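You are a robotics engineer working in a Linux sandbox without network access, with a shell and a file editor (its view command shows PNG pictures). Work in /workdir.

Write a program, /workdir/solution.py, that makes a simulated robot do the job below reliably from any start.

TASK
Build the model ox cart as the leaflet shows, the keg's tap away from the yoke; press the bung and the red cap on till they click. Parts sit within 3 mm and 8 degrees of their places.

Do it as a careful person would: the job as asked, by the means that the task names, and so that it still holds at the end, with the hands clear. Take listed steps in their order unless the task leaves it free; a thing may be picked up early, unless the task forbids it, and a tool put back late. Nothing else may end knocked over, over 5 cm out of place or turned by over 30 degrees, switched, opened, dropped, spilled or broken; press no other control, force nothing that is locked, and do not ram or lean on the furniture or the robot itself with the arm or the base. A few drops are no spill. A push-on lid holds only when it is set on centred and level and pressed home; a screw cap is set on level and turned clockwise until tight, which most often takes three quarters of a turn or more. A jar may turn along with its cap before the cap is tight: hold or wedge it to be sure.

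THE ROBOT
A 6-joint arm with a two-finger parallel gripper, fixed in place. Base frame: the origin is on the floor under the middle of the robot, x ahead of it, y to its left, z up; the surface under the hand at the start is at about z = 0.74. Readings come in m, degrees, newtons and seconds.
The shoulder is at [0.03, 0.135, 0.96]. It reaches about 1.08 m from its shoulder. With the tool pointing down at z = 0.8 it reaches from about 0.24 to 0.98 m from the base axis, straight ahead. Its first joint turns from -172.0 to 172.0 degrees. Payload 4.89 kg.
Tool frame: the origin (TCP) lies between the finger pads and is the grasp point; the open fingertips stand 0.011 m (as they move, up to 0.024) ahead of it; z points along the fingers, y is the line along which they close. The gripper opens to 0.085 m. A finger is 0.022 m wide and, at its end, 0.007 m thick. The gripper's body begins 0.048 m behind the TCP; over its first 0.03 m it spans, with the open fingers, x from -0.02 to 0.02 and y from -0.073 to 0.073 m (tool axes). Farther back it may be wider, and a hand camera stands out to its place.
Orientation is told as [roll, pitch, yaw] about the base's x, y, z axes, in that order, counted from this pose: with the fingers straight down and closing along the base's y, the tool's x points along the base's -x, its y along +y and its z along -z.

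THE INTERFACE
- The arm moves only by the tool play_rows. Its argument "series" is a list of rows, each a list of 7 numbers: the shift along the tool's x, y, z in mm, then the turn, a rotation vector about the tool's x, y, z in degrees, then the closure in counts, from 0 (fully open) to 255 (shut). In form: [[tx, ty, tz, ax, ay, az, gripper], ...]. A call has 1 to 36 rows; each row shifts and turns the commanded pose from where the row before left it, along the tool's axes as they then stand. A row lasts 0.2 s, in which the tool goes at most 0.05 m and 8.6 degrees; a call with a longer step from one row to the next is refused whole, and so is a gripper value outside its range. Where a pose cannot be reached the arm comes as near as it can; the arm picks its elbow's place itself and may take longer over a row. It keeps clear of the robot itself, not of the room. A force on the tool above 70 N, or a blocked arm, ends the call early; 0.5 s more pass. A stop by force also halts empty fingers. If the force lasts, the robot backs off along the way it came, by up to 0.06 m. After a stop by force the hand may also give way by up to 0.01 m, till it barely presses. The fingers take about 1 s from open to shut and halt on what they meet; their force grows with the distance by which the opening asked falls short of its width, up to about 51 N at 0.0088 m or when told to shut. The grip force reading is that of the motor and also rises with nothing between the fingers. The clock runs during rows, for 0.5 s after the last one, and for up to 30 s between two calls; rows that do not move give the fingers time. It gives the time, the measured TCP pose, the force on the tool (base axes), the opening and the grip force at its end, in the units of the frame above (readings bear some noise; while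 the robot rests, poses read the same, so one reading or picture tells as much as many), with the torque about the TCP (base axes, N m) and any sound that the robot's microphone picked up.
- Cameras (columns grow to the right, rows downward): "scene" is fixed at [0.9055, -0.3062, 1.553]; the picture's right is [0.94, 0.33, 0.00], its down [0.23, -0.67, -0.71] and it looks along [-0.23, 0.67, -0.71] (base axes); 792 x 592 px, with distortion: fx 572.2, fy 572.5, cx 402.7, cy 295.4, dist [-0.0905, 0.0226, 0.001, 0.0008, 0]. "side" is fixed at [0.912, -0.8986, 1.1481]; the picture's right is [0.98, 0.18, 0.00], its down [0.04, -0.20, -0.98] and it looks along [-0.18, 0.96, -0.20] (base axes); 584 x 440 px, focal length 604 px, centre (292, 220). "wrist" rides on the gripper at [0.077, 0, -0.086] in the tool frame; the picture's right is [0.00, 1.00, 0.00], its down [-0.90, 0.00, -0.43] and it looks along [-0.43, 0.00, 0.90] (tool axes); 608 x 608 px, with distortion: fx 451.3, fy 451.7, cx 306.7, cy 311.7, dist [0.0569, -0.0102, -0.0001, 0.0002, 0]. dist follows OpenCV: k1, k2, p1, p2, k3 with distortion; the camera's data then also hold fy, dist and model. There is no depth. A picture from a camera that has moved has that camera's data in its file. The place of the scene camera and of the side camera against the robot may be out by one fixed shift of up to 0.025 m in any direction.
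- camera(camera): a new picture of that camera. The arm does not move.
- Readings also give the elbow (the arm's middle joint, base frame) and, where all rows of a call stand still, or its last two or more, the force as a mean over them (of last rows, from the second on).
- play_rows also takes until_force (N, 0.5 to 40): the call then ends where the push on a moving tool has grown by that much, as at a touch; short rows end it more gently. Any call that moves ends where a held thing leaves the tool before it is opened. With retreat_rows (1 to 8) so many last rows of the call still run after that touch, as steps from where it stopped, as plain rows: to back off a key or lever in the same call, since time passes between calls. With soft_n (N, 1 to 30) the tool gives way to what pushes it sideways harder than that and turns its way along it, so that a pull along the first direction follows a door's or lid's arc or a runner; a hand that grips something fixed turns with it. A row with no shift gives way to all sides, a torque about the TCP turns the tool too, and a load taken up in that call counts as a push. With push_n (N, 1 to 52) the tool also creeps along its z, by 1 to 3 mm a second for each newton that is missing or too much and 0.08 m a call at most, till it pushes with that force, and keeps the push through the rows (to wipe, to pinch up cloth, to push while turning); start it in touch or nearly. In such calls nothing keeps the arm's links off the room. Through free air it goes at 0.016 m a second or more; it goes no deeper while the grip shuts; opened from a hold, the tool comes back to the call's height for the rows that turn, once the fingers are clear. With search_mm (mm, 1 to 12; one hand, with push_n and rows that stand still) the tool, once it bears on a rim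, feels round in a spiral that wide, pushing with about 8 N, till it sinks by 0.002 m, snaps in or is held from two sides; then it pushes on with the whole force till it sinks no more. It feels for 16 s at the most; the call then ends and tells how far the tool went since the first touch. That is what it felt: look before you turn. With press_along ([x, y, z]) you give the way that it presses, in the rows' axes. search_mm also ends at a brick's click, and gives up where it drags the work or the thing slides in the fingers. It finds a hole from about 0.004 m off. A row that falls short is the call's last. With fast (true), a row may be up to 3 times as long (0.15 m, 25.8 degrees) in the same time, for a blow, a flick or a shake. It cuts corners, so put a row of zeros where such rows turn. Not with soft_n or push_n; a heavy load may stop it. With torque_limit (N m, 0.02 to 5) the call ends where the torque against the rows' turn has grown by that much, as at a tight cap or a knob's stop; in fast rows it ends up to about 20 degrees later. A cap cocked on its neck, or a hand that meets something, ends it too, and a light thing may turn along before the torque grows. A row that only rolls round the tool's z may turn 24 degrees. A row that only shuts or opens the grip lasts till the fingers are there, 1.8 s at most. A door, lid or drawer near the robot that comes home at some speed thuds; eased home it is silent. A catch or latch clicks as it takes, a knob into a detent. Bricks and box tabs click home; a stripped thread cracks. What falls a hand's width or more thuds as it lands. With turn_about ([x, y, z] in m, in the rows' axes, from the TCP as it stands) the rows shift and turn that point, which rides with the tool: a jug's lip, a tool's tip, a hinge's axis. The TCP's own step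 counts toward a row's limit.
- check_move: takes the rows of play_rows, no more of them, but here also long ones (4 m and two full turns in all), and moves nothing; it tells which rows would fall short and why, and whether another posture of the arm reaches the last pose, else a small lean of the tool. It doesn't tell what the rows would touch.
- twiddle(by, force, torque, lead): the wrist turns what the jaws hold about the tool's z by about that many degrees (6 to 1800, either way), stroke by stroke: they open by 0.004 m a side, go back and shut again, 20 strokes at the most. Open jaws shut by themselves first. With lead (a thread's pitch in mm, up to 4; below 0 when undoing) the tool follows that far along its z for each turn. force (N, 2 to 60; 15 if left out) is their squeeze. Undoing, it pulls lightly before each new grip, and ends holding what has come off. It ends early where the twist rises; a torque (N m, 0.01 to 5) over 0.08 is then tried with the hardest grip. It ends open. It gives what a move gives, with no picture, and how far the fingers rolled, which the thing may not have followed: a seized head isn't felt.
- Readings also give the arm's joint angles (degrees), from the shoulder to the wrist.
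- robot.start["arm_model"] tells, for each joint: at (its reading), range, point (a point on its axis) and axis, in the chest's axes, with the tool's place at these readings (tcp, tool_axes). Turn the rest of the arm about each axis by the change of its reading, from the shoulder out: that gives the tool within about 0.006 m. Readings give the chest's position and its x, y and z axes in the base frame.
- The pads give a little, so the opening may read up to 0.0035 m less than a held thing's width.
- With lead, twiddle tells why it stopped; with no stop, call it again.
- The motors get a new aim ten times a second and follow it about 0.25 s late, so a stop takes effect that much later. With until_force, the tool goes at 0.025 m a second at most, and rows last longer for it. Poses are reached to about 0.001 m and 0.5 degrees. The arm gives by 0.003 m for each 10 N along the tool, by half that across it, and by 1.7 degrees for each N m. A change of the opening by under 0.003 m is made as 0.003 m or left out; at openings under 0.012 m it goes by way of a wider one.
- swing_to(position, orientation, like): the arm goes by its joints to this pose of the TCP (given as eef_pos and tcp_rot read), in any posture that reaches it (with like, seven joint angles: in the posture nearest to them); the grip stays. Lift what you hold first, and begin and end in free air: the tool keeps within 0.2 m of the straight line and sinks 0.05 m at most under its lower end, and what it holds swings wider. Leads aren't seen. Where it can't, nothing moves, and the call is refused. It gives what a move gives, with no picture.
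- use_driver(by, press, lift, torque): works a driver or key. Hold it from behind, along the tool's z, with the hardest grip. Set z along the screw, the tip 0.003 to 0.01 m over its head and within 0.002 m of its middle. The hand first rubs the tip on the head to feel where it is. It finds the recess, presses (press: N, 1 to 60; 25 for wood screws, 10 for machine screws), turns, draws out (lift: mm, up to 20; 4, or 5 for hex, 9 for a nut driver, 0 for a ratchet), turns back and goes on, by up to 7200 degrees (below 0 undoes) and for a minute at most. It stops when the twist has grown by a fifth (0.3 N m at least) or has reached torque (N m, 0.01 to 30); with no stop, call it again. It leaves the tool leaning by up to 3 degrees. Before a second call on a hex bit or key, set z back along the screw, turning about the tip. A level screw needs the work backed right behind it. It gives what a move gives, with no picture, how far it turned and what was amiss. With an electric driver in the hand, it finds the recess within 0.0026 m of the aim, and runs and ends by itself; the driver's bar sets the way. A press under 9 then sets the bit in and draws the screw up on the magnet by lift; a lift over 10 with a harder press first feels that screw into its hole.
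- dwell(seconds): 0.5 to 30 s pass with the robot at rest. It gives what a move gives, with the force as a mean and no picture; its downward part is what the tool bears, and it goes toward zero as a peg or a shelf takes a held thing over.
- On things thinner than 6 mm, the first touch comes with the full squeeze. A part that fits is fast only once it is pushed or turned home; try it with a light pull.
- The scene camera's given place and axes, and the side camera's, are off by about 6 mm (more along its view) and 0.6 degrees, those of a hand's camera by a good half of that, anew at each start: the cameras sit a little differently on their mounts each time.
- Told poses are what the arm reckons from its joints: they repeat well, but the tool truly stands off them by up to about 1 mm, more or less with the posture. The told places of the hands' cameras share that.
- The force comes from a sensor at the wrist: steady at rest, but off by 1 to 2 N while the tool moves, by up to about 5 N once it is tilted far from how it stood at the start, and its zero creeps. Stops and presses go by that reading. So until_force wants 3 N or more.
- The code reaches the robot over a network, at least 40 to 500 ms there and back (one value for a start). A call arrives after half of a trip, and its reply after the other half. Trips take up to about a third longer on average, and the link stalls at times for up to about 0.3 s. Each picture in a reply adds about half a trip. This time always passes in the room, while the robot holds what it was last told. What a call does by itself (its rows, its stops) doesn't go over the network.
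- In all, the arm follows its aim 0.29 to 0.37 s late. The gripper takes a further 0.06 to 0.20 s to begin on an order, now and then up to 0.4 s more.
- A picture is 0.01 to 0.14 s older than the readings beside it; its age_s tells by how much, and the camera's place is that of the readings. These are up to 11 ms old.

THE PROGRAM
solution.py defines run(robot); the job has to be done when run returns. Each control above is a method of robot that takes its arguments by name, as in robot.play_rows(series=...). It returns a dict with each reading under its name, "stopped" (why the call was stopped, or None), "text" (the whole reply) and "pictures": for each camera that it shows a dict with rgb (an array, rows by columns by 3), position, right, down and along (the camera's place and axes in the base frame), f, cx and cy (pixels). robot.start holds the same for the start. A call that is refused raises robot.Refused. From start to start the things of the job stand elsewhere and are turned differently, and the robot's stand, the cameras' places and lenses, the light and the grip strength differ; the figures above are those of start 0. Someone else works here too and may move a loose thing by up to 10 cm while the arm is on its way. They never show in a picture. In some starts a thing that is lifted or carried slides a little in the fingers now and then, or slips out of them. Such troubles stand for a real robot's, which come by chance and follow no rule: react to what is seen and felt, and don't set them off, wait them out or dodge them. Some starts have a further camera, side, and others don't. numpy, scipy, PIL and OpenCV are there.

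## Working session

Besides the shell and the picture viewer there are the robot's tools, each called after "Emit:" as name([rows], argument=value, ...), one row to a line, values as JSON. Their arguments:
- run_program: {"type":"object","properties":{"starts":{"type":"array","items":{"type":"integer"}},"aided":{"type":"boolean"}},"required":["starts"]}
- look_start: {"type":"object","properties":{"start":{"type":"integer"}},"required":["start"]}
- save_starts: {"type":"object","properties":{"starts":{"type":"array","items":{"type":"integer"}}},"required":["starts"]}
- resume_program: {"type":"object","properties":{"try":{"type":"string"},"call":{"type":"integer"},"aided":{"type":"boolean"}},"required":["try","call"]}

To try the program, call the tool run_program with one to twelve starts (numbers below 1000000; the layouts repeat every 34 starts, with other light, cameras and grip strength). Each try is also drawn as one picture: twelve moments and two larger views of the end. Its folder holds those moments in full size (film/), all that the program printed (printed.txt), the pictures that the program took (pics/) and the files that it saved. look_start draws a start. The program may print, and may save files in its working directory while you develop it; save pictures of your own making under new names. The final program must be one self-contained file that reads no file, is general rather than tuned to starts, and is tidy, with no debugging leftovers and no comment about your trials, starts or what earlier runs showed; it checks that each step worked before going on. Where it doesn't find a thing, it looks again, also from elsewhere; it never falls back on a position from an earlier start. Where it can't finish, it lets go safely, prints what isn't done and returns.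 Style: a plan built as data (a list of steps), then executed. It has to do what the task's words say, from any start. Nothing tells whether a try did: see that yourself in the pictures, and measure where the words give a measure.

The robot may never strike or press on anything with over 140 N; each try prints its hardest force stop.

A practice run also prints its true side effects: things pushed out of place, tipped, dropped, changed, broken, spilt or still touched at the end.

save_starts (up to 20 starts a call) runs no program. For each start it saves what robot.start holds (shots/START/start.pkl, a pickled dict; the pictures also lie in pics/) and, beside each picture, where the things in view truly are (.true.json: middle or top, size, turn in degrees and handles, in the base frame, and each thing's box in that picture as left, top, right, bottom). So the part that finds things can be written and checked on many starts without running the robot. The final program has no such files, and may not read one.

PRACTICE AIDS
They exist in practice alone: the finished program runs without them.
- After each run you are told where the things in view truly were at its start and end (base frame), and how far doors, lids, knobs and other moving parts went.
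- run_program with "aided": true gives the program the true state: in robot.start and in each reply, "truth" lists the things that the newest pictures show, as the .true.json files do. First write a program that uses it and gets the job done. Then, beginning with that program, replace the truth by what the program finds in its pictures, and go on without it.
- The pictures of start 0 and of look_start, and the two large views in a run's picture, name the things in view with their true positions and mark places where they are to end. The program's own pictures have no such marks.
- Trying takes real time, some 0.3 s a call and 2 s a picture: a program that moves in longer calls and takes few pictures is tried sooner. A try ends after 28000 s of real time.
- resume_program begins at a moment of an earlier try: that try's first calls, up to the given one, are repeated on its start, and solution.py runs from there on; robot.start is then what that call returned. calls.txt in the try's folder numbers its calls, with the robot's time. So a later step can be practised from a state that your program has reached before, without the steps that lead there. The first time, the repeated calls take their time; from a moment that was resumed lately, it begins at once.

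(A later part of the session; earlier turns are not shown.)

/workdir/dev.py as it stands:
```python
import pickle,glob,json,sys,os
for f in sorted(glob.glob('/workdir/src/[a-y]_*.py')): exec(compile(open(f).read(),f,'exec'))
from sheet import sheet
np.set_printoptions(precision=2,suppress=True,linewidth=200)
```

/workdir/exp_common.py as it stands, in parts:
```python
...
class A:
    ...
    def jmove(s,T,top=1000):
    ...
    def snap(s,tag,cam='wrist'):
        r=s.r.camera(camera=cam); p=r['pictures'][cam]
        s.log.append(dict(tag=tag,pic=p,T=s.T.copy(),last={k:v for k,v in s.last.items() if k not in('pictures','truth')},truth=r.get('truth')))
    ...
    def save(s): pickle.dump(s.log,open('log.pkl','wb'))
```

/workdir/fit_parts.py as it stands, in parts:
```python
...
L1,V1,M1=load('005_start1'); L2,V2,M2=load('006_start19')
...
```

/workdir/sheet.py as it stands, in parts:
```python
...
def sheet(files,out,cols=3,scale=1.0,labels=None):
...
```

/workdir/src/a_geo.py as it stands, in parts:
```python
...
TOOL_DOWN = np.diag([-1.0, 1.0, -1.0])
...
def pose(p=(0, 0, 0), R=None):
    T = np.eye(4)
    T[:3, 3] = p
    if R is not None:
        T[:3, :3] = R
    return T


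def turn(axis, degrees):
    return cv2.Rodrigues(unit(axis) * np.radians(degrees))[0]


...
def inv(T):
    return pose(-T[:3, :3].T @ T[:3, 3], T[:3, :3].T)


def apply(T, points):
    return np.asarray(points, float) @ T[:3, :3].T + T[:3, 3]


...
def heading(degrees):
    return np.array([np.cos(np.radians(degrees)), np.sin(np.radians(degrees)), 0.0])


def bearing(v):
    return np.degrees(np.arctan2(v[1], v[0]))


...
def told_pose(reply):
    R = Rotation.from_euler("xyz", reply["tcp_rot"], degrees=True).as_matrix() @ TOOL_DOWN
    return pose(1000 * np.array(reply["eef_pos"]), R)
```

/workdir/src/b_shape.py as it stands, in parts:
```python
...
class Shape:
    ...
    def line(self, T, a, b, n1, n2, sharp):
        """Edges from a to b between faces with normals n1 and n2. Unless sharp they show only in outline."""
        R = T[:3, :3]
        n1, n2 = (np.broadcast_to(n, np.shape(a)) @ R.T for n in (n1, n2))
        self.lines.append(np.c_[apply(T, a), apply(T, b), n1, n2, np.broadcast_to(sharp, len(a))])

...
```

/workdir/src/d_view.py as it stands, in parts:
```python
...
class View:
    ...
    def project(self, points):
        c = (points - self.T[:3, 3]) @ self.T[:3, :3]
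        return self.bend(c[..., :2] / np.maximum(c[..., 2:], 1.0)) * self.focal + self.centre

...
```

View /workdir/v/a.png

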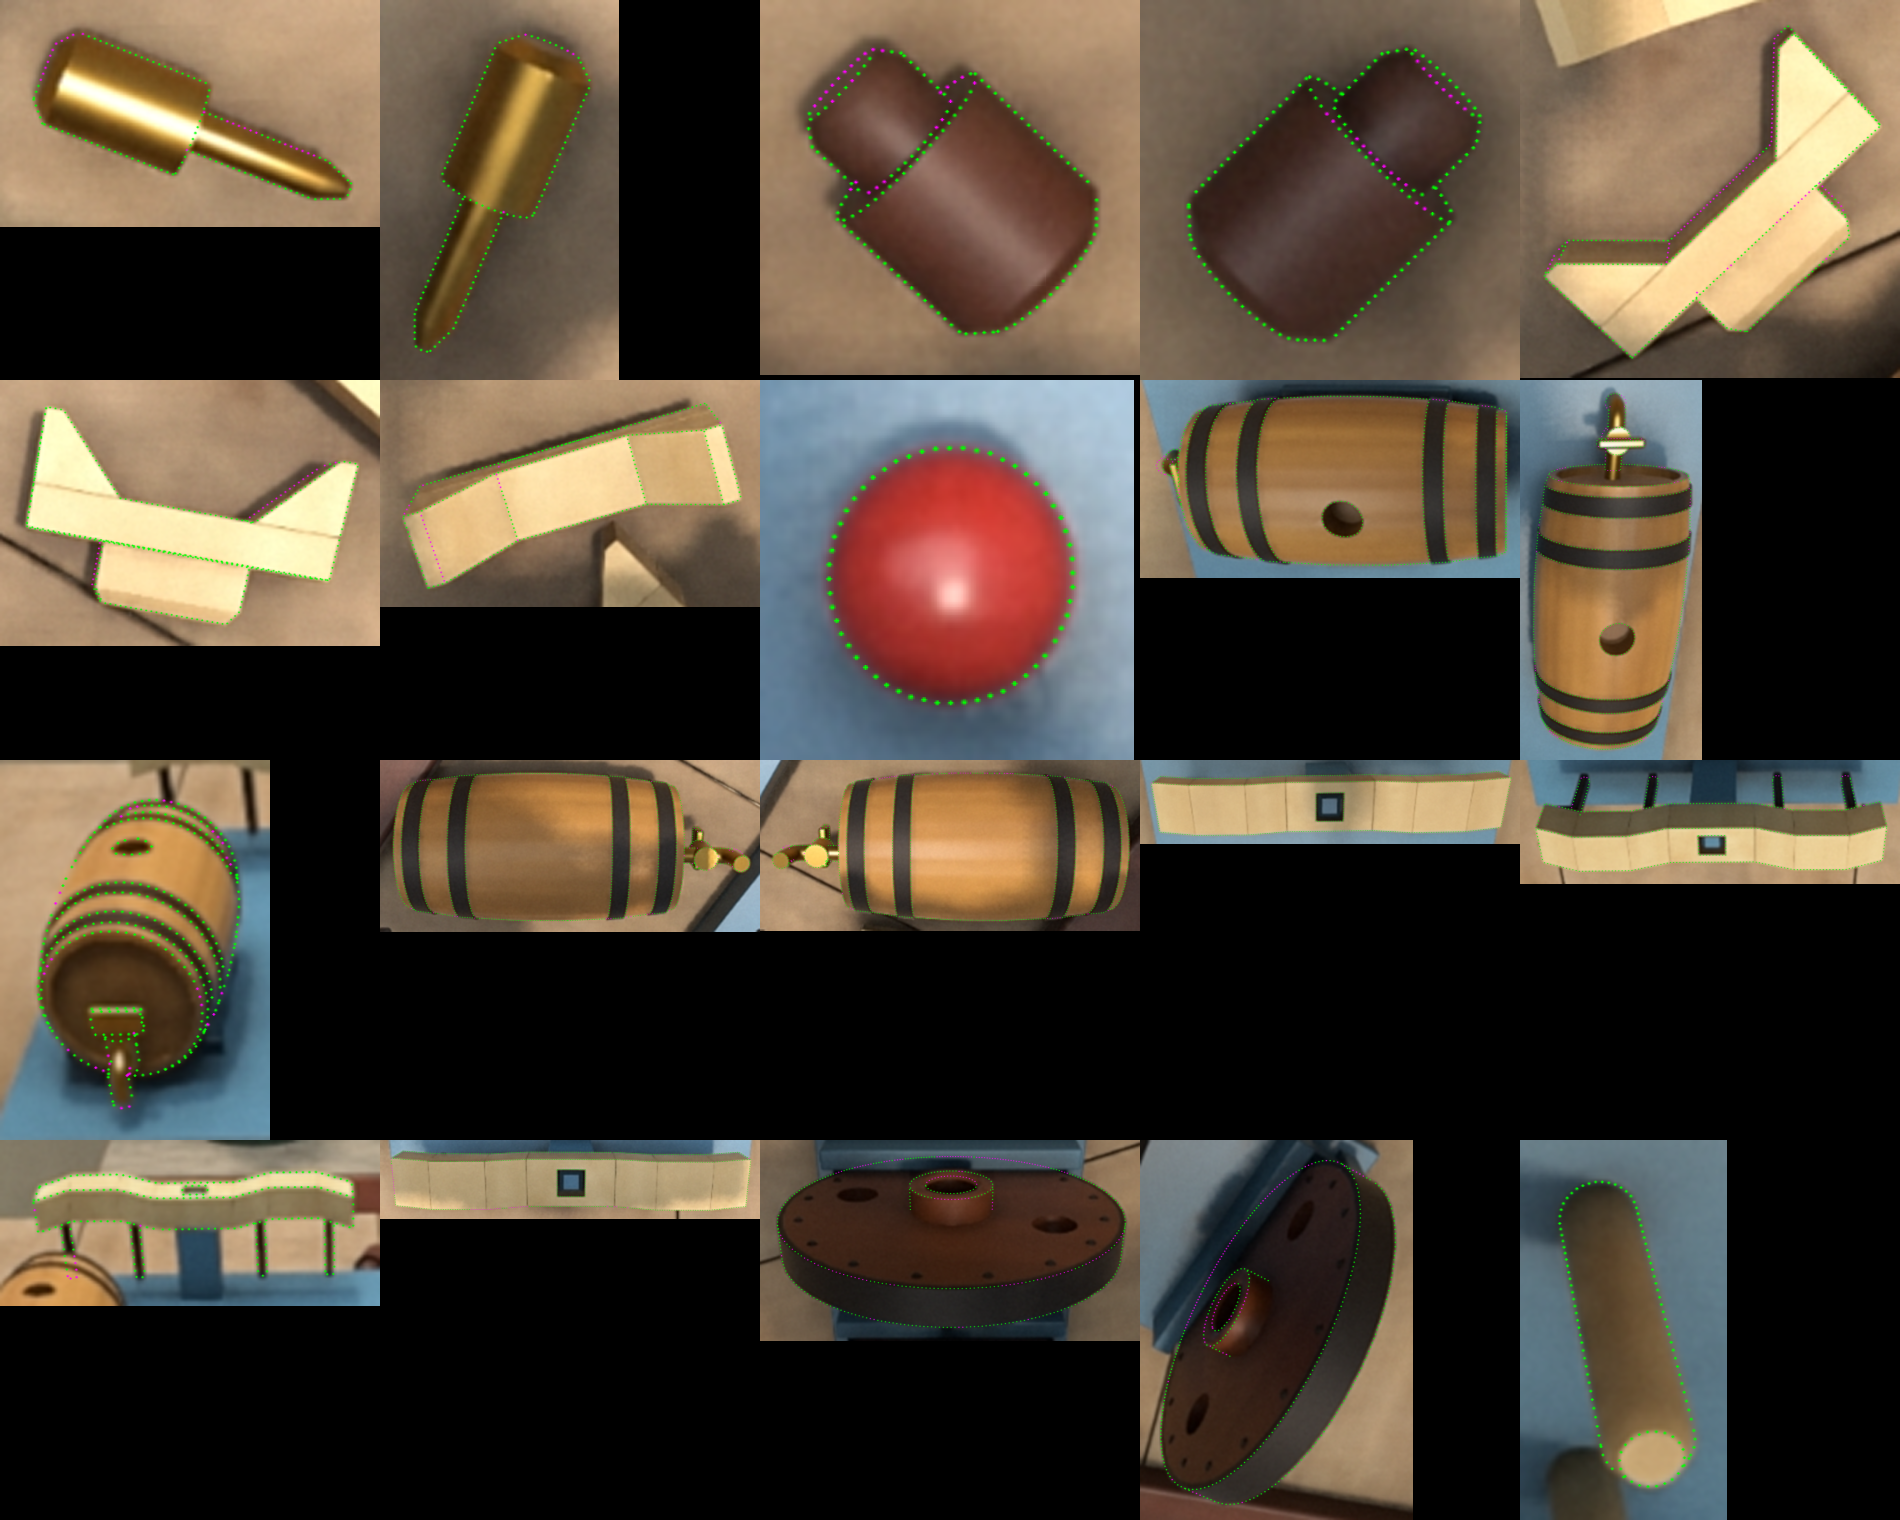

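```bash
cd /workdir; cat >> shapefit.py <<'E'
def ortho(v,T,z,xr,yr,s=4):
    xs=np.arange(xr[0],xr[1],1/s); ys=np.arange(yr[1],yr[0],-1/s)
    P=np.stack([*np.meshgrid(xs,ys),np.full((len(ys),len(xs)),z)],-1)
    uv=v.project(apply(T,P.reshape(-1,3))).reshape(len(ys),-1,2).astype('f4')
    im=cv2.remap(v.rgb[:,:,::-1],uv[...,0],uv[...,1],cv2.INTER_CUBIC)
    for x in range(int(xr[0])//10*10,int(xr[1]),10):
        cv2.line(im,(int((x-xr[0])*s),0),(int((x-xr[0])*s),10),(0,255,0),1)
        if x%20==0: cv2.putText(im,str(x),(int((x-xr[0])*s)-8,22),0,0.4,(0,255,0),1)
    for y in range(int(yr[0])//10*10,int(yr[1]),10):
        cv2.line(im,(0,int((yr[1]-y)*s)),(10,int((yr[1]-y)*s)),(0,255,0),1)
        if y%20==0: cv2.putText(im,str(y),(12,int((yr[1]-y)*s)+4),0,0.4,(0,255,0),1)
    return im
E
python3 - <<'E'
from fit_parts import *
a=ortho(V1[25],pose((417.1,679,740),turn(Z,-14)),28,(-100,140),(-70,70),3)
b=ortho(V1[31],pose((830.1,130.6,740),turn(Z,-45)),18,(-220,50),(-100,100),2.6)
c=ortho(V2[30-3],pose((812.8,247.3,740),turn(Z,-49)),18,(-220,50),(-100,100),2.6)
d=cv2.resize(V1[23].rgb[200:460,170:440,::-1],None,fx=2,fy=2,interpolation=cv2.INTER_CUBIC)
e=ortho(V1[18],pose((294.8,508.7,740),turn(Z,-63)),8,(-80,80),(-80,80),3.2)
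im=cv2.imread('runs/004_start0/pics/014_wrist.png'); q=np.float32([[1473,1386],[1718,1375],[1711,1526],[1477,1539]])*1946/1932-973; q=q/1.6
f=cv2.warpPerspective(im,cv2.getPerspectiveTransform(q,np.float32([[0,0],[620,0],[620,400],[0,400]])+50),(720,500),flags=cv2.INTER_CUBIC)
sheet([a,b,c,d,e,f],'v/a.png',2)
E
```

```text
(no output)
```

View /workdir/v/a.png

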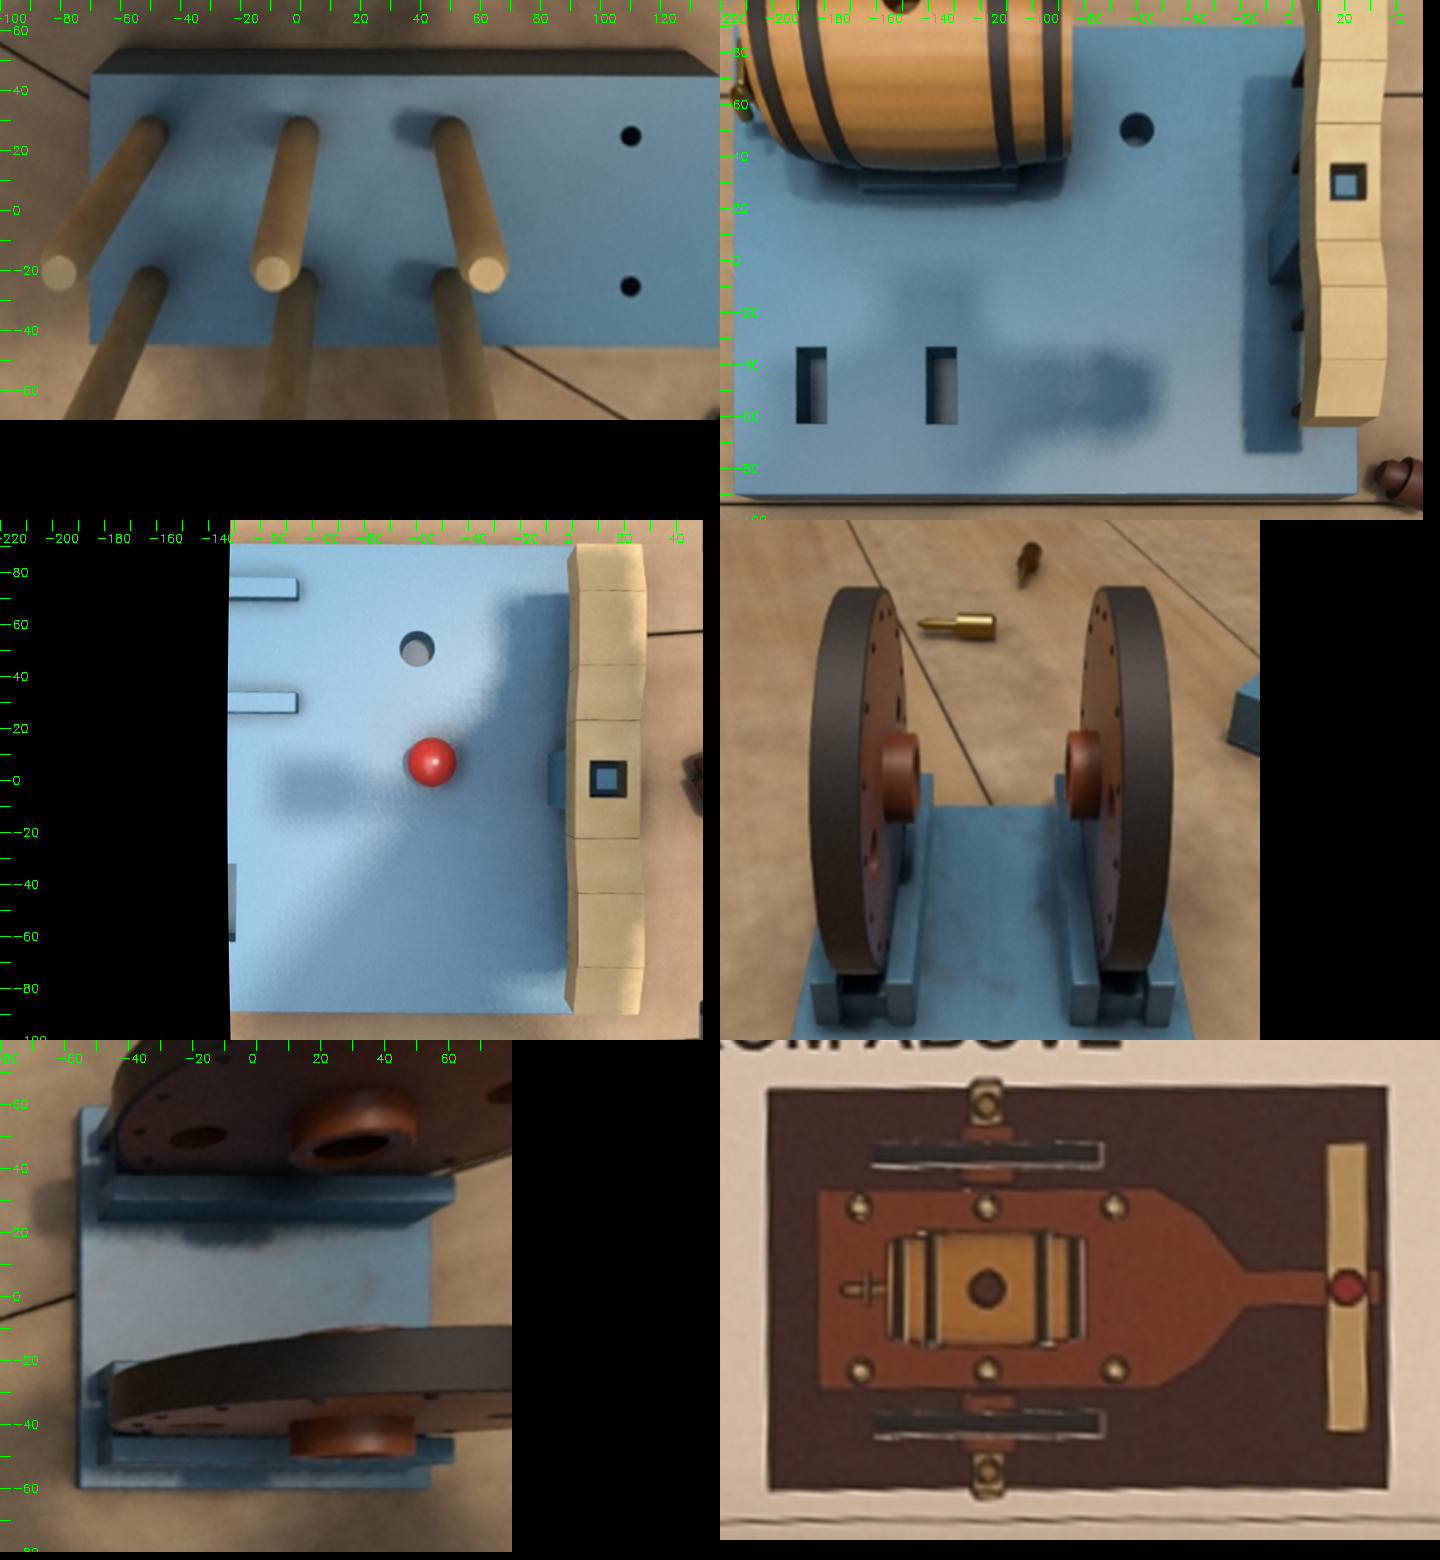

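```bash
cd /workdir; cat > exp1.py <<'E'
def run(robot):
    a=A(robot)
    def polar(r,b,z): return pose(r*heading(b)+z*Z,turn(Z,b)@TOOL_DOWN)
    for b in (85,60,35,10): a.jmove(polar(520,b,1060),1060); a.snap('in')
    for b in (0,14,28,42,56,70,84): a.jmove(polar(790,b,1060),1060); a.snap('out')
    tr=robot.start['truth']; c=1000*np.array([t for t in tr if t['name']=='cart frame'][0]['centre']); b=bearing(c)
    for y in (-100,-10,80,150):
        R=turn(Z,b+y)@TOOL_DOWN
        T=pose(c*[1,1,0]+1020*Z-55*heading(b+y),R)
        a.jmove(T,1020); a.snap('frame')
    a.save()
    if abs(robot.start['eef_pos'][0]-0.49)<1e-4:
        T0=a.T.copy()
        for i in range(10):
            r=robot.play_rows(series=[[0.2,0,0,0,0,0,0]]); print(np.round(apply(inv(T0),told_pose(r)[:3,3]),1),end=' ')
        for i in range(6):
            r=robot.play_rows(series=[[0,-0.3,0,0,0,0,0],[0]*7,[0]*7]); print(np.round(apply(inv(T0),told_pose(r)[:3,3]),1),end=' ')
        for d in ([10,0,0],[-10,0,0],[0,5,0],[0,-5,0],[0,0,-3],[0,0,3],[2,0,0],[-2,0,0]):
            r=robot.play_rows(series=[d+[0,0,0,0],[0]*7]); print(np.round(apply(inv(T0),told_pose(r)[:3,3]),1),end=' ')
E
cat src/a_geo.py exp_common.py exp1.py > solution.py
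```

```text
(no output)
```

Emit:
run_program(starts=[0,2,3,5,7,9,12,13,16,21,23,29], aided=true)

```text
start 0: the program ran to its end; ended at 79 s after 54 calls; force stops 0; side effects: none; picture: runs/007_start0/film.png
truly, at the start (base frame, m): cart frame middle [0.685, 0.431, 0.803], turned -47.0 degrees; cart wheel middle [0.401, 0.529, 0.805], turned -50.0 degrees; cart wheel middle [0.46, 0.578, 0.805], turned -50.0 degrees; linchpin middle [0.665, 0.67, 0.746], turned -2.0 degrees; stake middle [0.447, 0.756, 0.799], turned -45.0 degrees; stake middle [0.482, 0.721, 0.799], turned -45.0 degrees; stake middle [0.517, 0.685, 0.799], turned -45.0 degrees; stake middle [0.411, 0.721, 0.799], turned -45.0 degrees; stake middle [0.446, 0.685, 0.799], turned -45.0 degrees; stake middle [0.482, 0.65, 0.799], turned -45.0 degrees; keg saddle middle [0.655, 0.23, 0.756], turned -5.0 degrees; keg saddle middle [0.525, 0.278, 0.756], turned -94.0 degrees; little keg middle [0.888, 0.209, 0.786], turned -90.0 degrees; yoke middle [0.975, 0.157, 0.788], turned -46.0 degrees; bung middle [1.036, 0.118, 0.749], turned -93.0 degrees; yoke cap middle [0.837, 0.069, 0.75], turned 47.0 degrees
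truly, at the end (base frame, m): cart frame middle [0.685, 0.431, 0.803], turned -47.0 degrees; cart wheel middle [0.401, 0.529, 0.805], turned -50.0 degrees; cart wheel middle [0.46, 0.578, 0.805], turned -50.0 degrees; linchpin middle [0.665, 0.67, 0.746], turned -2.0 degrees; stake middle [0.447, 0.756, 0.799], turned -45.0 degrees; stake middle [0.482, 0.721, 0.799], turned -45.0 degrees; stake middle [0.517, 0.685, 0.799], turned -45.0 degrees; stake middle [0.411, 0.721, 0.799], turned -45.0 degrees; stake middle [0.446, 0.685, 0.799], turned -45.0 degrees; stake middle [0.482, 0.65, 0.799], turned -45.0 degrees; keg saddle middle [0.655, 0.23, 0.756], turned -5.0 degrees; keg saddle middle [0.525, 0.278, 0.756], turned -94.0 degrees; little keg middle [0.888, 0.209, 0.786], turned -90.0 degrees; yoke middle [0.975, 0.157, 0.788], turned -46.0 degrees; bung middle [1.036, 0.118, 0.749], turned -93.0 degrees; yoke cap middle [0.837, 0.069, 0.75], turned 47.0 degrees
[-0.   0.1 -0.1] [-0.   0.1 -0.1] [ 1.  -0.1 -0.2] [ 1.  -0.1 -0.2] [ 1.  -0.1 -0.2] [ 1.  -0.1 -0.2] [ 1.  -0.1 -0.2] [ 1.9 -0.4 -0.2] [ 2.  -0.4 -0.2] [ 1.9 -0.4 -0.2] [ 1.9 -0.4 -0.2] [ 1.9 -0.4 -0.2] [ 1.6 -1.3 -0.2] [ 1.6 -1.3 -0.2] [ 1.6 -1.3 -0.3] [ 2.2 -2.1 -0.1] [11.8 -1.7 -0. ] [ 1.8 -2.1  0.1] [2.3 2.7 0.2] [ 1.6 -2.3  0.3] [ 1.8 -2.4 -3. ] [ 1.8 -2.3  0.2] [ 3.9 -2.   0.4] [ 1.5 -2.4  0.2]

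start 2: the program ran to its end; ended at 45 s after 30 calls; force stops 0; side effects: none; picture: runs/007_start2/film.png
truly, at the start (base frame, m): cart frame middle [0.516, 0.515, 0.803], turned -46.0 degrees; cart wheel middle [0.197, 0.618, 0.805], turned -83.0 degrees; linchpin middle [0.445, 0.821, 0.746], turned -28.0 degrees; cart wheel middle [0.272, 0.628, 0.805], turned -83.0 degrees; linchpin middle [0.159, 0.722, 0.746], turned -2.0 degrees; stake middle [0.285, 0.853, 0.799], turned -44.0 degrees; stake middle [0.321, 0.818, 0.799], turned -44.0 degrees; stake middle [0.357, 0.784, 0.799], turned -44.0 degrees; stake middle [0.25, 0.817, 0.799], turned -44.0 degrees; stake middle [0.286, 0.782, 0.799], turned -44.0 degrees; stake middle [0.322, 0.748, 0.799], turned -44.0 degrees; keg saddle middle [0.758, 0.459, 0.756], turned -10.0 degrees; keg saddle middle [0.794, 0.337, 0.756], turned -123.0 degrees; little keg middle [0.56, 0.23, 0.781], turned -142.0 degrees; yoke middle [0.75, 0.103, 0.788], turned -63.0 degrees; bung middle [0.913, 0.215, 0.749], turned 86.0 degrees
truly, at the end (base frame, m): cart frame middle [0.516, 0.515, 0.803], turned -46.0 degrees; cart wheel middle [0.197, 0.618, 0.805], turned -83.0 degrees; linchpin middle [0.445, 0.821, 0.746], turned -28.0 degrees; cart wheel middle [0.272, 0.628, 0.805], turned -83.0 degrees; linchpin middle [0.159, 0.722, 0.746], turned -2.0 degrees; stake middle [0.285, 0.853, 0.799], turned -44.0 degrees; stake middle [0.321, 0.818, 0.799], turned -44.0 degrees; stake middle [0.357, 0.784, 0.799], turned -44.0 degrees; stake middle [0.25, 0.817, 0.799], turned -44.0 degrees; stake middle [0.286, 0.782, 0.799], turned -44.0 degrees; stake middle [0.322, 0.748, 0.799], turned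 -44.0 degrees; keg saddle middle [0.758, 0.459, 0.756], turned -10.0 degrees; keg saddle middle [0.794, 0.337, 0.756], turned -123.0 degrees; little keg middle [0.56, 0.23, 0.781], turned -142.0 degrees; yoke middle [0.75, 0.103, 0.788], turned -63.0 degrees; bung middle [0.913, 0.215, 0.749], turned 86.0 degrees

start 3: the program ran to its end; ended at 54 s after 30 calls; force stops 0; side effects: none; picture: runs/007_start3/film.png
truly, at the start (base frame, m): cart frame middle [0.485, 0.555, 0.803], turned -134.0 degrees; cart wheel middle [0.221, 0.608, 0.805], turned -38.0 degrees; linchpin middle [0.109, 0.723, 0.746], turned -27.0 degrees; cart wheel middle [0.268, 0.668, 0.805], turned -38.0 degrees; linchpin middle [0.35, 0.937, 0.746], turned 83.0 degrees; stake middle [0.294, 0.878, 0.799], turned -44.0 degrees; stake middle [0.33, 0.844, 0.799], turned -44.0 degrees; stake middle [0.366, 0.809, 0.799], turned -44.0 degrees; stake middle [0.26, 0.842, 0.799], turned -44.0 degrees; stake middle [0.296, 0.808, 0.799], turned -44.0 degrees; stake middle [0.332, 0.773, 0.799], turned -44.0 degrees; keg saddle middle [0.553, 0.262, 0.756], turned 173.0 degrees; keg saddle middle [0.819, 0.148, 0.756], turned -67.0 degrees; little keg middle [0.705, 0.206, 0.768], turned 158.0 degrees; yoke middle [0.831, 0.272, 0.788], turned -45.0 degrees; bung middle [0.793, 0.479, 0.749], turned -18.0 degrees
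truly, at the end (base frame, m): cart frame middle [0.485, 0.555, 0.803], turned -134.0 degrees; cart wheel middle [0.221, 0.608, 0.805], turned -38.0 degrees; linchpin middle [0.109, 0.723, 0.746], turned -27.0 degrees; cart wheel middle [0.268, 0.668, 0.805], turned -38.0 degrees; linchpin middle [0.35, 0.937, 0.746], turned 83.0 degrees; stake middle [0.294, 0.878, 0.799], turned -44.0 degrees; stake middle [0.33, 0.844, 0.799], turned -44.0 degrees; stake middle [0.366, 0.809, 0.799], turned -44.0 degrees; stake middle [0.26, 0.842, 0.799], turned -44.0 degrees; stake middle [0.296, 0.808, 0.799], turned -44.0 degrees; stake middle [0.332, 0.773, 0.799], turned -44.0 degrees; keg saddle middle [0.553, 0.262, 0.756], turned 173.0 degrees; keg saddle middle [0.819, 0.148, 0.756], turned -67.0 degrees; little keg middle [0.705, 0.206, 0.768], turned 158.0 degrees; yoke middle [0.831, 0.272, 0.788], turned -45.0 degrees; bung middle [0.793, 0.479, 0.749], turned -18.0 degrees

start 5: the program ran to its end; ended at 50 s after 30 calls; force stops 0; side effects: none; picture: runs/007_start5/film.png
truly, at the start (base frame, m): cart frame middle [0.576, 0.429, 0.803], turned -43.0 degrees; cart wheel middle [0.236, 0.522, 0.805], turned -44.0 degrees; linchpin middle [0.205, 0.794, 0.746], turned 34.0 degrees; cart wheel middle [0.289, 0.577, 0.805], turned -44.0 degrees; linchpin middle [0.154, 0.537, 0.746], turned -146.0 degrees; stake middle [0.311, 0.743, 0.799], turned -33.0 degrees; stake middle [0.353, 0.716, 0.799], turned -33.0 degrees; stake middle [0.395, 0.689, 0.799], turned -33.0 degrees; stake middle [0.284, 0.701, 0.799], turned -33.0 degrees; stake middle [0.326, 0.674, 0.799], turned -33.0 degrees; stake middle [0.368, 0.647, 0.799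], turned -33.0 degrees; keg saddle middle [0.96, 0.185, 0.756], turned 10.0 degrees; keg saddle middle [0.701, 0.192, 0.763], turned -45.0 degrees; little keg middle [0.909, 0.3, 0.769], turned 119.0 degrees; yoke middle [0.831, 0.131, 0.788], turned -45.0 degrees; bung middle [0.669, 0.12, 0.749], turned 120.0 degrees
truly, at the end (base frame, m): cart frame middle [0.576, 0.429, 0.803], turned -43.0 degrees; cart wheel middle [0.236, 0.522, 0.805], turned -44.0 degrees; linchpin middle [0.205, 0.794, 0.746], turned 34.0 degrees; cart wheel middle [0.289, 0.577, 0.805], turned -44.0 degrees; linchpin middle [0.154, 0.537, 0.746], turned -146.0 degrees; stake middle [0.311, 0.743, 0.799], turned -33.0 degrees; stake middle [0.353, 0.716, 0.799], turned -33.0 degrees; stake middle [0.395, 0.689, 0.799], turned -33.0 degrees; stake middle [0.284, 0.701, 0.799], turned -33.0 degrees; stake middle [0.326, 0.674, 0.799], turned -33.0 degrees; stake middle [0.368, 0.647, 0.799], turned -33.0 degrees; keg saddle middle [0.96, 0.185, 0.756], turned 10.0 degrees; keg saddle middle [0.701, 0.192, 0.763], turned -45.0 degrees; little keg middle [0.909, 0.3, 0.769], turned 119.0 degrees; yoke middle [0.831, 0.131, 0.788], turned -45.0 degrees; bung middle [0.669, 0.12, 0.749], turned 120.0 degrees

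start 7: the program ran to its end; ended at 49 s after 30 calls; force stops 0; side effects: none; picture: runs/007_start7/film.png
truly, at the start (base frame, m): cart frame middle [0.567, 0.387, 0.803], turned -45.0 degrees; cart wheel middle [0.266, 0.491, 0.805], turned -58.0 degrees; linchpin middle [0.403, 0.348, 0.746], turned -23.0 degrees; cart wheel middle [0.331, 0.531, 0.805], turned -58.0 degrees; linchpin middle [0.651, 0.561, 0.746], turned -77.0 degrees; stake middle [0.399, 0.749, 0.799], turned -26.0 degrees; stake middle [0.444, 0.728, 0.799], turned -26.0 degrees; stake middle [0.489, 0.706, 0.799], turned -26.0 degrees; stake middle [0.377, 0.704, 0.799], turned -26.0 degrees; stake middle [0.422, 0.683, 0.799], turned -26.0 degrees; stake middle [0.467, 0.661, 0.799], turned -26.0 degrees; keg saddle middle [0.546, 0.21, 0.756], turned -140.0 degrees; keg saddle middle [0.604, 0.136, 0.756], turned 119.0 degrees; little keg middle [0.806, 0.31, 0.782], turned 53.0 degrees; yoke middle [0.866, 0.095, 0.788], turned -45.0 degrees; bung middle [0.689, 0.242, 0.749], turned -109.0 degrees
truly, at the end (base frame, m): cart frame middle [0.567, 0.387, 0.803], turned -45.0 degrees; cart wheel middle [0.266, 0.491, 0.805], turned -58.0 degrees; linchpin middle [0.403, 0.348, 0.746], turned -23.0 degrees; cart wheel middle [0.331, 0.531, 0.805], turned -58.0 degrees; linchpin middle [0.651, 0.561, 0.746], turned -77.0 degrees; stake middle [0.399, 0.749, 0.799], turned -26.0 degrees; stake middle [0.444, 0.728, 0.799], turned -26.0 degrees; stake middle [0.489, 0.706, 0.799], turned -26.0 degrees; stake middle [0.377, 0.704, 0.799], turned -26.0 degrees; stake middle [0.422, 0.683, 0.799], turned -26.0 degrees; stake middle [0.467, 0.661, 0.799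], turned -26.0 degrees; keg saddle middle [0.546, 0.21, 0.756], turned -140.0 degrees; keg saddle middle [0.604, 0.136, 0.756], turned 119.0 degrees; little keg middle [0.806, 0.31, 0.782], turned 53.0 degrees; yoke middle [0.866, 0.095, 0.788], turned -45.0 degrees; bung middle [0.689, 0.242, 0.749], turned -109.0 degrees

start 9: the program ran to its end; ended at 49 s after 30 calls; force stops 0; side effects: none; picture: runs/007_start9/film.png
truly, at the start (base frame, m): cart frame middle [0.487, 0.462, 0.803], turned -47.0 degrees; cart wheel middle [0.174, 0.586, 0.805], turned -67.0 degrees; cart wheel middle [0.244, 0.616, 0.805], turned -67.0 degrees; linchpin middle [0.365, 0.806, 0.746], turned -4.0 degrees; stake middle [0.289, 0.798, 0.799], turned -50.0 degrees; stake middle [0.322, 0.76, 0.799], turned -50.0 degrees; stake middle [0.354, 0.722, 0.799], turned -50.0 degrees; stake middle [0.251, 0.766, 0.799], turned -50.0 degrees; stake middle [0.284, 0.728, 0.799], turned -50.0 degrees; stake middle [0.316, 0.69, 0.799], turned -50.0 degrees; keg saddle middle [0.555, 0.156, 0.756], turned -104.0 degrees; keg saddle middle [0.513, 0.237, 0.756], turned 44.0 degrees; little keg middle [0.824, 0.415, 0.768], turned 136.0 degrees; yoke middle [0.795, 0.166, 0.788], turned -45.0 degrees; bung middle [0.83, 0.318, 0.749], turned 81.0 degrees; yoke cap middle [0.61, 0.305, 0.75], turned -173.0 degrees
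truly, at the end (base frame, m): cart frame middle [0.487, 0.462, 0.803], turned -47.0 degrees; cart wheel middle [0.174, 0.586, 0.805], turned -67.0 degrees; linchpin middle [0.206, 0.711, 0.746], turned -144.0 degrees; cart wheel middle [0.244, 0.616, 0.805], turned -67.0 degrees; linchpin middle [0.365, 0.806, 0.746], turned -4.0 degrees; stake middle [0.289, 0.798, 0.799], turned -50.0 degrees; stake middle [0.322, 0.76, 0.799], turned -50.0 degrees; stake middle [0.354, 0.722, 0.799], turned -50.0 degrees; stake middle [0.251, 0.766, 0.799], turned -50.0 degrees; stake middle [0.284, 0.728, 0.799], turned -50.0 degrees; stake middle [0.316, 0.69, 0.799], turned -50.0 degrees; keg saddle middle [0.555, 0.156, 0.756], turned -104.0 degrees; keg saddle middle [0.513, 0.237, 0.756], turned 44.0 degrees; little keg middle [0.824, 0.415, 0.768], turned 136.0 degrees; yoke middle [0.795, 0.166, 0.788], turned -45.0 degrees; bung middle [0.83, 0.318, 0.749], turned 81.0 degrees

start 12: the program ran to its end; ended at 49 s after 30 calls; force stops 0; side effects: none; picture: runs/007_start12/film.png
truly, at the start (base frame, m): cart frame middle [0.562, 0.455, 0.803], turned -47.0 degrees; cart wheel middle [0.244, 0.516, 0.805], turned -35.0 degrees; linchpin middle [0.453, 0.278, 0.746], turned 60.0 degrees; cart wheel middle [0.287, 0.578, 0.805], turned -35.0 degrees; linchpin middle [0.416, 0.825, 0.746], turned -61.0 degrees; stake middle [0.315, 0.751, 0.799], turned -51.0 degrees; stake middle [0.347, 0.712, 0.799], turned -51.0 degrees; stake middle [0.378, 0.673, 0.799], turned -51.0 degrees; stake middle [0.276, 0.719, 0.799], turned -51.0 degrees; stake middle [0.308, 0.68, 0.799], turned -51.0 degrees; stake middle [0.339, 0.642, 0.799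], turned -51.0 degrees; keg saddle middle [0.915, 0.168, 0.756], turned 44.0 degrees; keg saddle middle [0.652, 0.112, 0.758], turned 99.0 degrees; little keg middle [0.669, 0.238, 0.786], turned 38.0 degrees; yoke middle [0.803, 0.107, 0.788], turned -48.0 degrees; bung middle [0.742, 0.012, 0.749], turned 154.0 degrees
truly, at the end (base frame, m): cart frame middle [0.562, 0.455, 0.803], turned -47.0 degrees; cart wheel middle [0.244, 0.516, 0.805], turned -35.0 degrees; linchpin middle [0.453, 0.278, 0.746], turned 60.0 degrees; cart wheel middle [0.287, 0.578, 0.805], turned -35.0 degrees; linchpin middle [0.416, 0.825, 0.746], turned -61.0 degrees; stake middle [0.315, 0.751, 0.799], turned -51.0 degrees; stake middle [0.347, 0.712, 0.799], turned -51.0 degrees; stake middle [0.378, 0.673, 0.799], turned -51.0 degrees; stake middle [0.276, 0.719, 0.799], turned -51.0 degrees; stake middle [0.308, 0.68, 0.799], turned -51.0 degrees; stake middle [0.339, 0.642, 0.799], turned -51.0 degrees; keg saddle middle [0.915, 0.168, 0.756], turned 44.0 degrees; keg saddle middle [0.652, 0.112, 0.758], turned 99.0 degrees; little keg middle [0.669, 0.238, 0.786], turned 38.0 degrees; yoke middle [0.803, 0.107, 0.788], turned -48.0 degrees; bung middle [0.742, 0.012, 0.749], turned 154.0 degrees

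start 13: the program ran to its end; ended at 51 s after 30 calls; force stops 0; side effects: none; picture: runs/007_start13/film.png
truly, at the start (base frame, m): cart frame middle [0.441, 0.428, 0.803], turned -48.0 degrees; cart wheel middle [0.158, 0.563, 0.805], turned -57.0 degrees; linchpin middle [0.588, 0.532, 0.746], turned 2.0 degrees; cart wheel middle [0.222, 0.604, 0.805], turned -57.0 degrees; linchpin middle [0.516, 0.658, 0.746], turned 118.0 degrees; stake middle [0.277, 0.82, 0.799], turned -19.0 degrees; stake middle [0.324, 0.804, 0.799], turned -19.0 degrees; stake middle [0.372, 0.788, 0.799], turned -19.0 degrees; stake middle [0.261, 0.772, 0.799], turned -19.0 degrees; stake middle [0.308, 0.756, 0.799], turned -19.0 degrees; stake middle [0.356, 0.74, 0.799], turned -19.0 degrees; keg saddle middle [0.613, 0.078, 0.758], turned -23.0 degrees; keg saddle middle [0.864, 0.094, 0.756], turned -157.0 degrees; little keg middle [0.634, 0.274, 0.787], turned -39.0 degrees; yoke middle [0.737, 0.125, 0.788], turned -40.0 degrees; bung middle [0.739, 0.34, 0.749], turned -143.0 degrees
truly, at the end (base frame, m): cart frame middle [0.441, 0.428, 0.803], turned -48.0 degrees; cart wheel middle [0.158, 0.563, 0.805], turned -57.0 degrees; linchpin middle [0.588, 0.532, 0.746], turned 2.0 degrees; cart wheel middle [0.222, 0.604, 0.805], turned -57.0 degrees; linchpin middle [0.516, 0.658, 0.746], turned 118.0 degrees; stake middle [0.277, 0.82, 0.799], turned -19.0 degrees; stake middle [0.324, 0.804, 0.799], turned -19.0 degrees; stake middle [0.372, 0.788, 0.799], turned -19.0 degrees; stake middle [0.261, 0.772, 0.799], turned -19.0 degrees; stake middle [0.308, 0.756, 0.799], turned -19.0 degrees; stake middle [0.356, 0.74, 0.799],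 turned -19.0 degrees; keg saddle middle [0.613, 0.078, 0.758], turned -23.0 degrees; keg saddle middle [0.864, 0.094, 0.756], turned -157.0 degrees; little keg middle [0.634, 0.274, 0.787], turned -39.0 degrees; yoke middle [0.737, 0.125, 0.788], turned -40.0 degrees; bung middle [0.739, 0.34, 0.749], turned -143.0 degrees

start 16: the program ran to its end; ended at 48 s after 30 calls; force stops 0; side effects: none; picture: runs/007_start16/film.png
truly, at the start (base frame, m): cart frame middle [0.562, 0.384, 0.803], turned -36.0 degrees; cart wheel middle [0.291, 0.496, 0.805], turned -48.0 degrees; linchpin middle [0.257, 0.384, 0.746], turned -157.0 degrees; cart wheel middle [0.347, 0.547, 0.805], turned -48.0 degrees; linchpin middle [0.511, 0.628, 0.746], turned 43.0 degrees; stake middle [0.363, 0.752, 0.799], turned -58.0 degrees; stake middle [0.39, 0.71, 0.799], turned -58.0 degrees; stake middle [0.416, 0.667, 0.799], turned -58.0 degrees; stake middle [0.321, 0.726, 0.799], turned -58.0 degrees; stake middle [0.347, 0.683, 0.799], turned -58.0 degrees; stake middle [0.374, 0.641, 0.799], turned -58.0 degrees; keg saddle middle [0.853, -0.021, 0.747], turned 57.0 degrees; keg saddle middle [0.39, 0.312, 0.756], turned -98.0 degrees; little keg middle [0.796, 0.278, 0.786], turned -124.0 degrees; yoke middle [0.907, 0.098, 0.788], turned -33.0 degrees; bung middle [0.66, 0.097, 0.749], turned 19.0 degrees
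truly, at the end (base frame, m): cart frame middle [0.562, 0.384, 0.803], turned -36.0 degrees; cart wheel middle [0.291, 0.496, 0.805], turned -48.0 degrees; linchpin middle [0.257, 0.384, 0.746], turned -157.0 degrees; cart wheel middle [0.347, 0.547, 0.805], turned -48.0 degrees; linchpin middle [0.511, 0.628, 0.746], turned 43.0 degrees; stake middle [0.363, 0.752, 0.799], turned -58.0 degrees; stake middle [0.39, 0.71, 0.799], turned -58.0 degrees; stake middle [0.416, 0.667, 0.799], turned -58.0 degrees; stake middle [0.321, 0.726, 0.799], turned -58.0 degrees; stake middle [0.347, 0.683, 0.799], turned -58.0 degrees; stake middle [0.374, 0.641, 0.799], turned -58.0 degrees; keg saddle middle [0.853, -0.021, 0.747], turned 57.0 degrees; keg saddle middle [0.39, 0.312, 0.756], turned -98.0 degrees; little keg middle [0.796, 0.278, 0.786], turned -124.0 degrees; yoke middle [0.907, 0.098, 0.788], turned -33.0 degrees; bung middle [0.66, 0.097, 0.749], turned 19.0 degrees

start 21: the program ran to its end; ended at 45 s after 30 calls; force stops 0; side effects: none; picture: runs/007_start21/film.png
truly, at the start (base frame, m): cart frame middle [0.663, 0.481, 0.803], turned -43.0 degrees; cart wheel middle [0.333, 0.516, 0.805], turned -52.0 degrees; linchpin middle [0.295, 0.662, 0.746], turned -8.0 degrees; cart wheel middle [0.392, 0.563, 0.805], turned -52.0 degrees; linchpin middle [0.391, 0.709, 0.746], turned 53.0 degrees; stake middle [0.495, 0.833, 0.799], turned -50.0 degrees; stake middle [0.527, 0.795, 0.799], turned -50.0 degrees; stake middle [0.559, 0.756, 0.799], turned -50.0 degrees; stake middle [0.456, 0.801, 0.799], turned -50.0 degrees; stake middle [0.488, 0.762, 0.799], turned -50.0 degrees; stake middle [0.52, 0.724, 0.799],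 turned -50.0 degrees; keg saddle middle [0.473, 0.339, 0.756], turned -5.0 degrees; keg saddle middle [0.571, 0.301, 0.756], turned 35.0 degrees; little keg middle [0.763, 0.317, 0.769], turned -137.0 degrees; yoke middle [0.869, 0.083, 0.788], turned -52.0 degrees; bung middle [0.631, 0.239, 0.749], turned 51.0 degrees
truly, at the end (base frame, m): cart frame middle [0.663, 0.481, 0.803], turned -43.0 degrees; cart wheel middle [0.333, 0.516, 0.805], turned -52.0 degrees; linchpin middle [0.295, 0.662, 0.746], turned -8.0 degrees; cart wheel middle [0.392, 0.563, 0.805], turned -52.0 degrees; linchpin middle [0.391, 0.709, 0.746], turned 53.0 degrees; stake middle [0.495, 0.833, 0.799], turned -50.0 degrees; stake middle [0.527, 0.795, 0.799], turned -50.0 degrees; stake middle [0.559, 0.756, 0.799], turned -50.0 degrees; stake middle [0.456, 0.801, 0.799], turned -50.0 degrees; stake middle [0.488, 0.762, 0.799], turned -50.0 degrees; stake middle [0.52, 0.724, 0.799], turned -50.0 degrees; keg saddle middle [0.473, 0.339, 0.756], turned -5.0 degrees; keg saddle middle [0.571, 0.301, 0.756], turned 35.0 degrees; little keg middle [0.763, 0.317, 0.769], turned -137.0 degrees; yoke middle [0.869, 0.083, 0.788], turned -52.0 degrees; bung middle [0.631, 0.239, 0.749], turned 51.0 degrees

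start 23: the program ran to its end; ended at 51 s after 30 calls; force stops 0; side effects: none; picture: runs/007_start23/film.png
truly, at the start (base frame, m): cart frame middle [0.633, 0.453, 0.803], turned -45.0 degrees; cart wheel middle [0.333, 0.567, 0.805], turned -25.0 degrees; linchpin middle [0.486, 0.573, 0.746], turned 122.0 degrees; cart wheel middle [0.365, 0.636, 0.805], turned -25.0 degrees; linchpin middle [0.599, 0.785, 0.746], turned 132.0 degrees; stake middle [0.39, 0.797, 0.799], turned -39.0 degrees; stake middle [0.429, 0.766, 0.799], turned -39.0 degrees; stake middle [0.468, 0.735, 0.799], turned -39.0 degrees; stake middle [0.359, 0.758, 0.799], turned -39.0 degrees; stake middle [0.398, 0.727, 0.799], turned -39.0 degrees; stake middle [0.437, 0.696, 0.799], turned -39.0 degrees; keg saddle middle [1.019, 0.112, 0.756], turned 131.0 degrees; keg saddle middle [0.722, 0.2, 0.747], turned -6.0 degrees; little keg middle [0.851, 0.34, 0.788], turned 85.0 degrees; yoke middle [0.937, 0.166, 0.788], turned -45.0 degrees; bung middle [1.028, 0.201, 0.749], turned -56.0 degrees
truly, at the end (base frame, m): cart frame middle [0.633, 0.453, 0.803], turned -45.0 degrees; cart wheel middle [0.333, 0.567, 0.805], turned -25.0 degrees; linchpin middle [0.486, 0.573, 0.746], turned 122.0 degrees; cart wheel middle [0.365, 0.636, 0.805], turned -25.0 degrees; linchpin middle [0.599, 0.785, 0.746], turned 132.0 degrees; stake middle [0.39, 0.797, 0.799], turned -39.0 degrees; stake middle [0.429, 0.766, 0.799], turned -39.0 degrees; stake middle [0.468, 0.735, 0.799], turned -39.0 degrees; stake middle [0.359, 0.758, 0.799], turned -39.0 degrees; stake middle [0.398, 0.727, 0.799], turned -39.0 degrees; stake middle [0.437, 0.696, 0.799],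 turned -39.0 degrees; keg saddle middle [1.019, 0.112, 0.756], turned 131.0 degrees; keg saddle middle [0.722, 0.2, 0.747], turned -6.0 degrees; little keg middle [0.851, 0.34, 0.788], turned 85.0 degrees; yoke middle [0.937, 0.166, 0.788], turned -45.0 degrees; bung middle [1.028, 0.201, 0.749], turned -56.0 degrees

start 29: the program ran to its end; ended at 50 s after 30 calls; force stops 0; side effects: none; picture: runs/007_start29/film.png
truly, at the start (base frame, m): cart frame middle [0.562, 0.379, 0.803], turned -45.0 degrees; cart wheel middle [0.282, 0.466, 0.805], turned -36.0 degrees; linchpin middle [0.245, 0.408, 0.746], turned 79.0 degrees; cart wheel middle [0.326, 0.528, 0.805], turned -36.0 degrees; linchpin middle [0.413, 0.307, 0.746], turned 152.0 degrees; stake middle [0.464, 0.783, 0.799], turned -71.0 degrees; stake middle [0.48, 0.735, 0.799], turned -71.0 degrees; stake middle [0.496, 0.688, 0.799], turned -71.0 degrees; stake middle [0.417, 0.767, 0.799], turned -71.0 degrees; stake middle [0.433, 0.719, 0.799], turned -71.0 degrees; stake middle [0.449, 0.672, 0.799], turned -71.0 degrees; keg saddle middle [0.676, 0.521, 0.756], turned 78.0 degrees; keg saddle middle [0.541, 0.122, 0.756], turned -110.0 degrees; little keg middle [0.75, 0.067, 0.784], turned -134.0 degrees; yoke middle [0.866, 0.096, 0.788], turned -45.0 degrees; bung middle [0.739, 0.294, 0.749], turned -177.0 degrees
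truly, at the end (base frame, m): cart frame middle [0.562, 0.379, 0.803], turned -45.0 degrees; cart wheel middle [0.282, 0.466, 0.805], turned -36.0 degrees; linchpin middle [0.245, 0.408, 0.746], turned 79.0 degrees; cart wheel middle [0.326, 0.528, 0.805], turned -36.0 degrees; linchpin middle [0.413, 0.307, 0.746], turned 152.0 degrees; stake middle [0.464, 0.783, 0.799], turned -71.0 degrees; stake middle [0.48, 0.735, 0.799], turned -71.0 degrees; stake middle [0.496, 0.688, 0.799], turned -71.0 degrees; stake middle [0.417, 0.767, 0.799], turned -71.0 degrees; stake middle [0.433, 0.719, 0.799], turned -71.0 degrees; stake middle [0.449, 0.672, 0.799], turned -71.0 degrees; keg saddle middle [0.676, 0.521, 0.756], turned 78.0 degrees; keg saddle middle [0.541, 0.122, 0.756], turned -110.0 degrees; little keg middle [0.75, 0.067, 0.784], turned -134.0 degrees; yoke middle [0.866, 0.096, 0.788], turned -45.0 degrees; bung middle [0.739, 0.294, 0.749], turned -177.0 degrees
```

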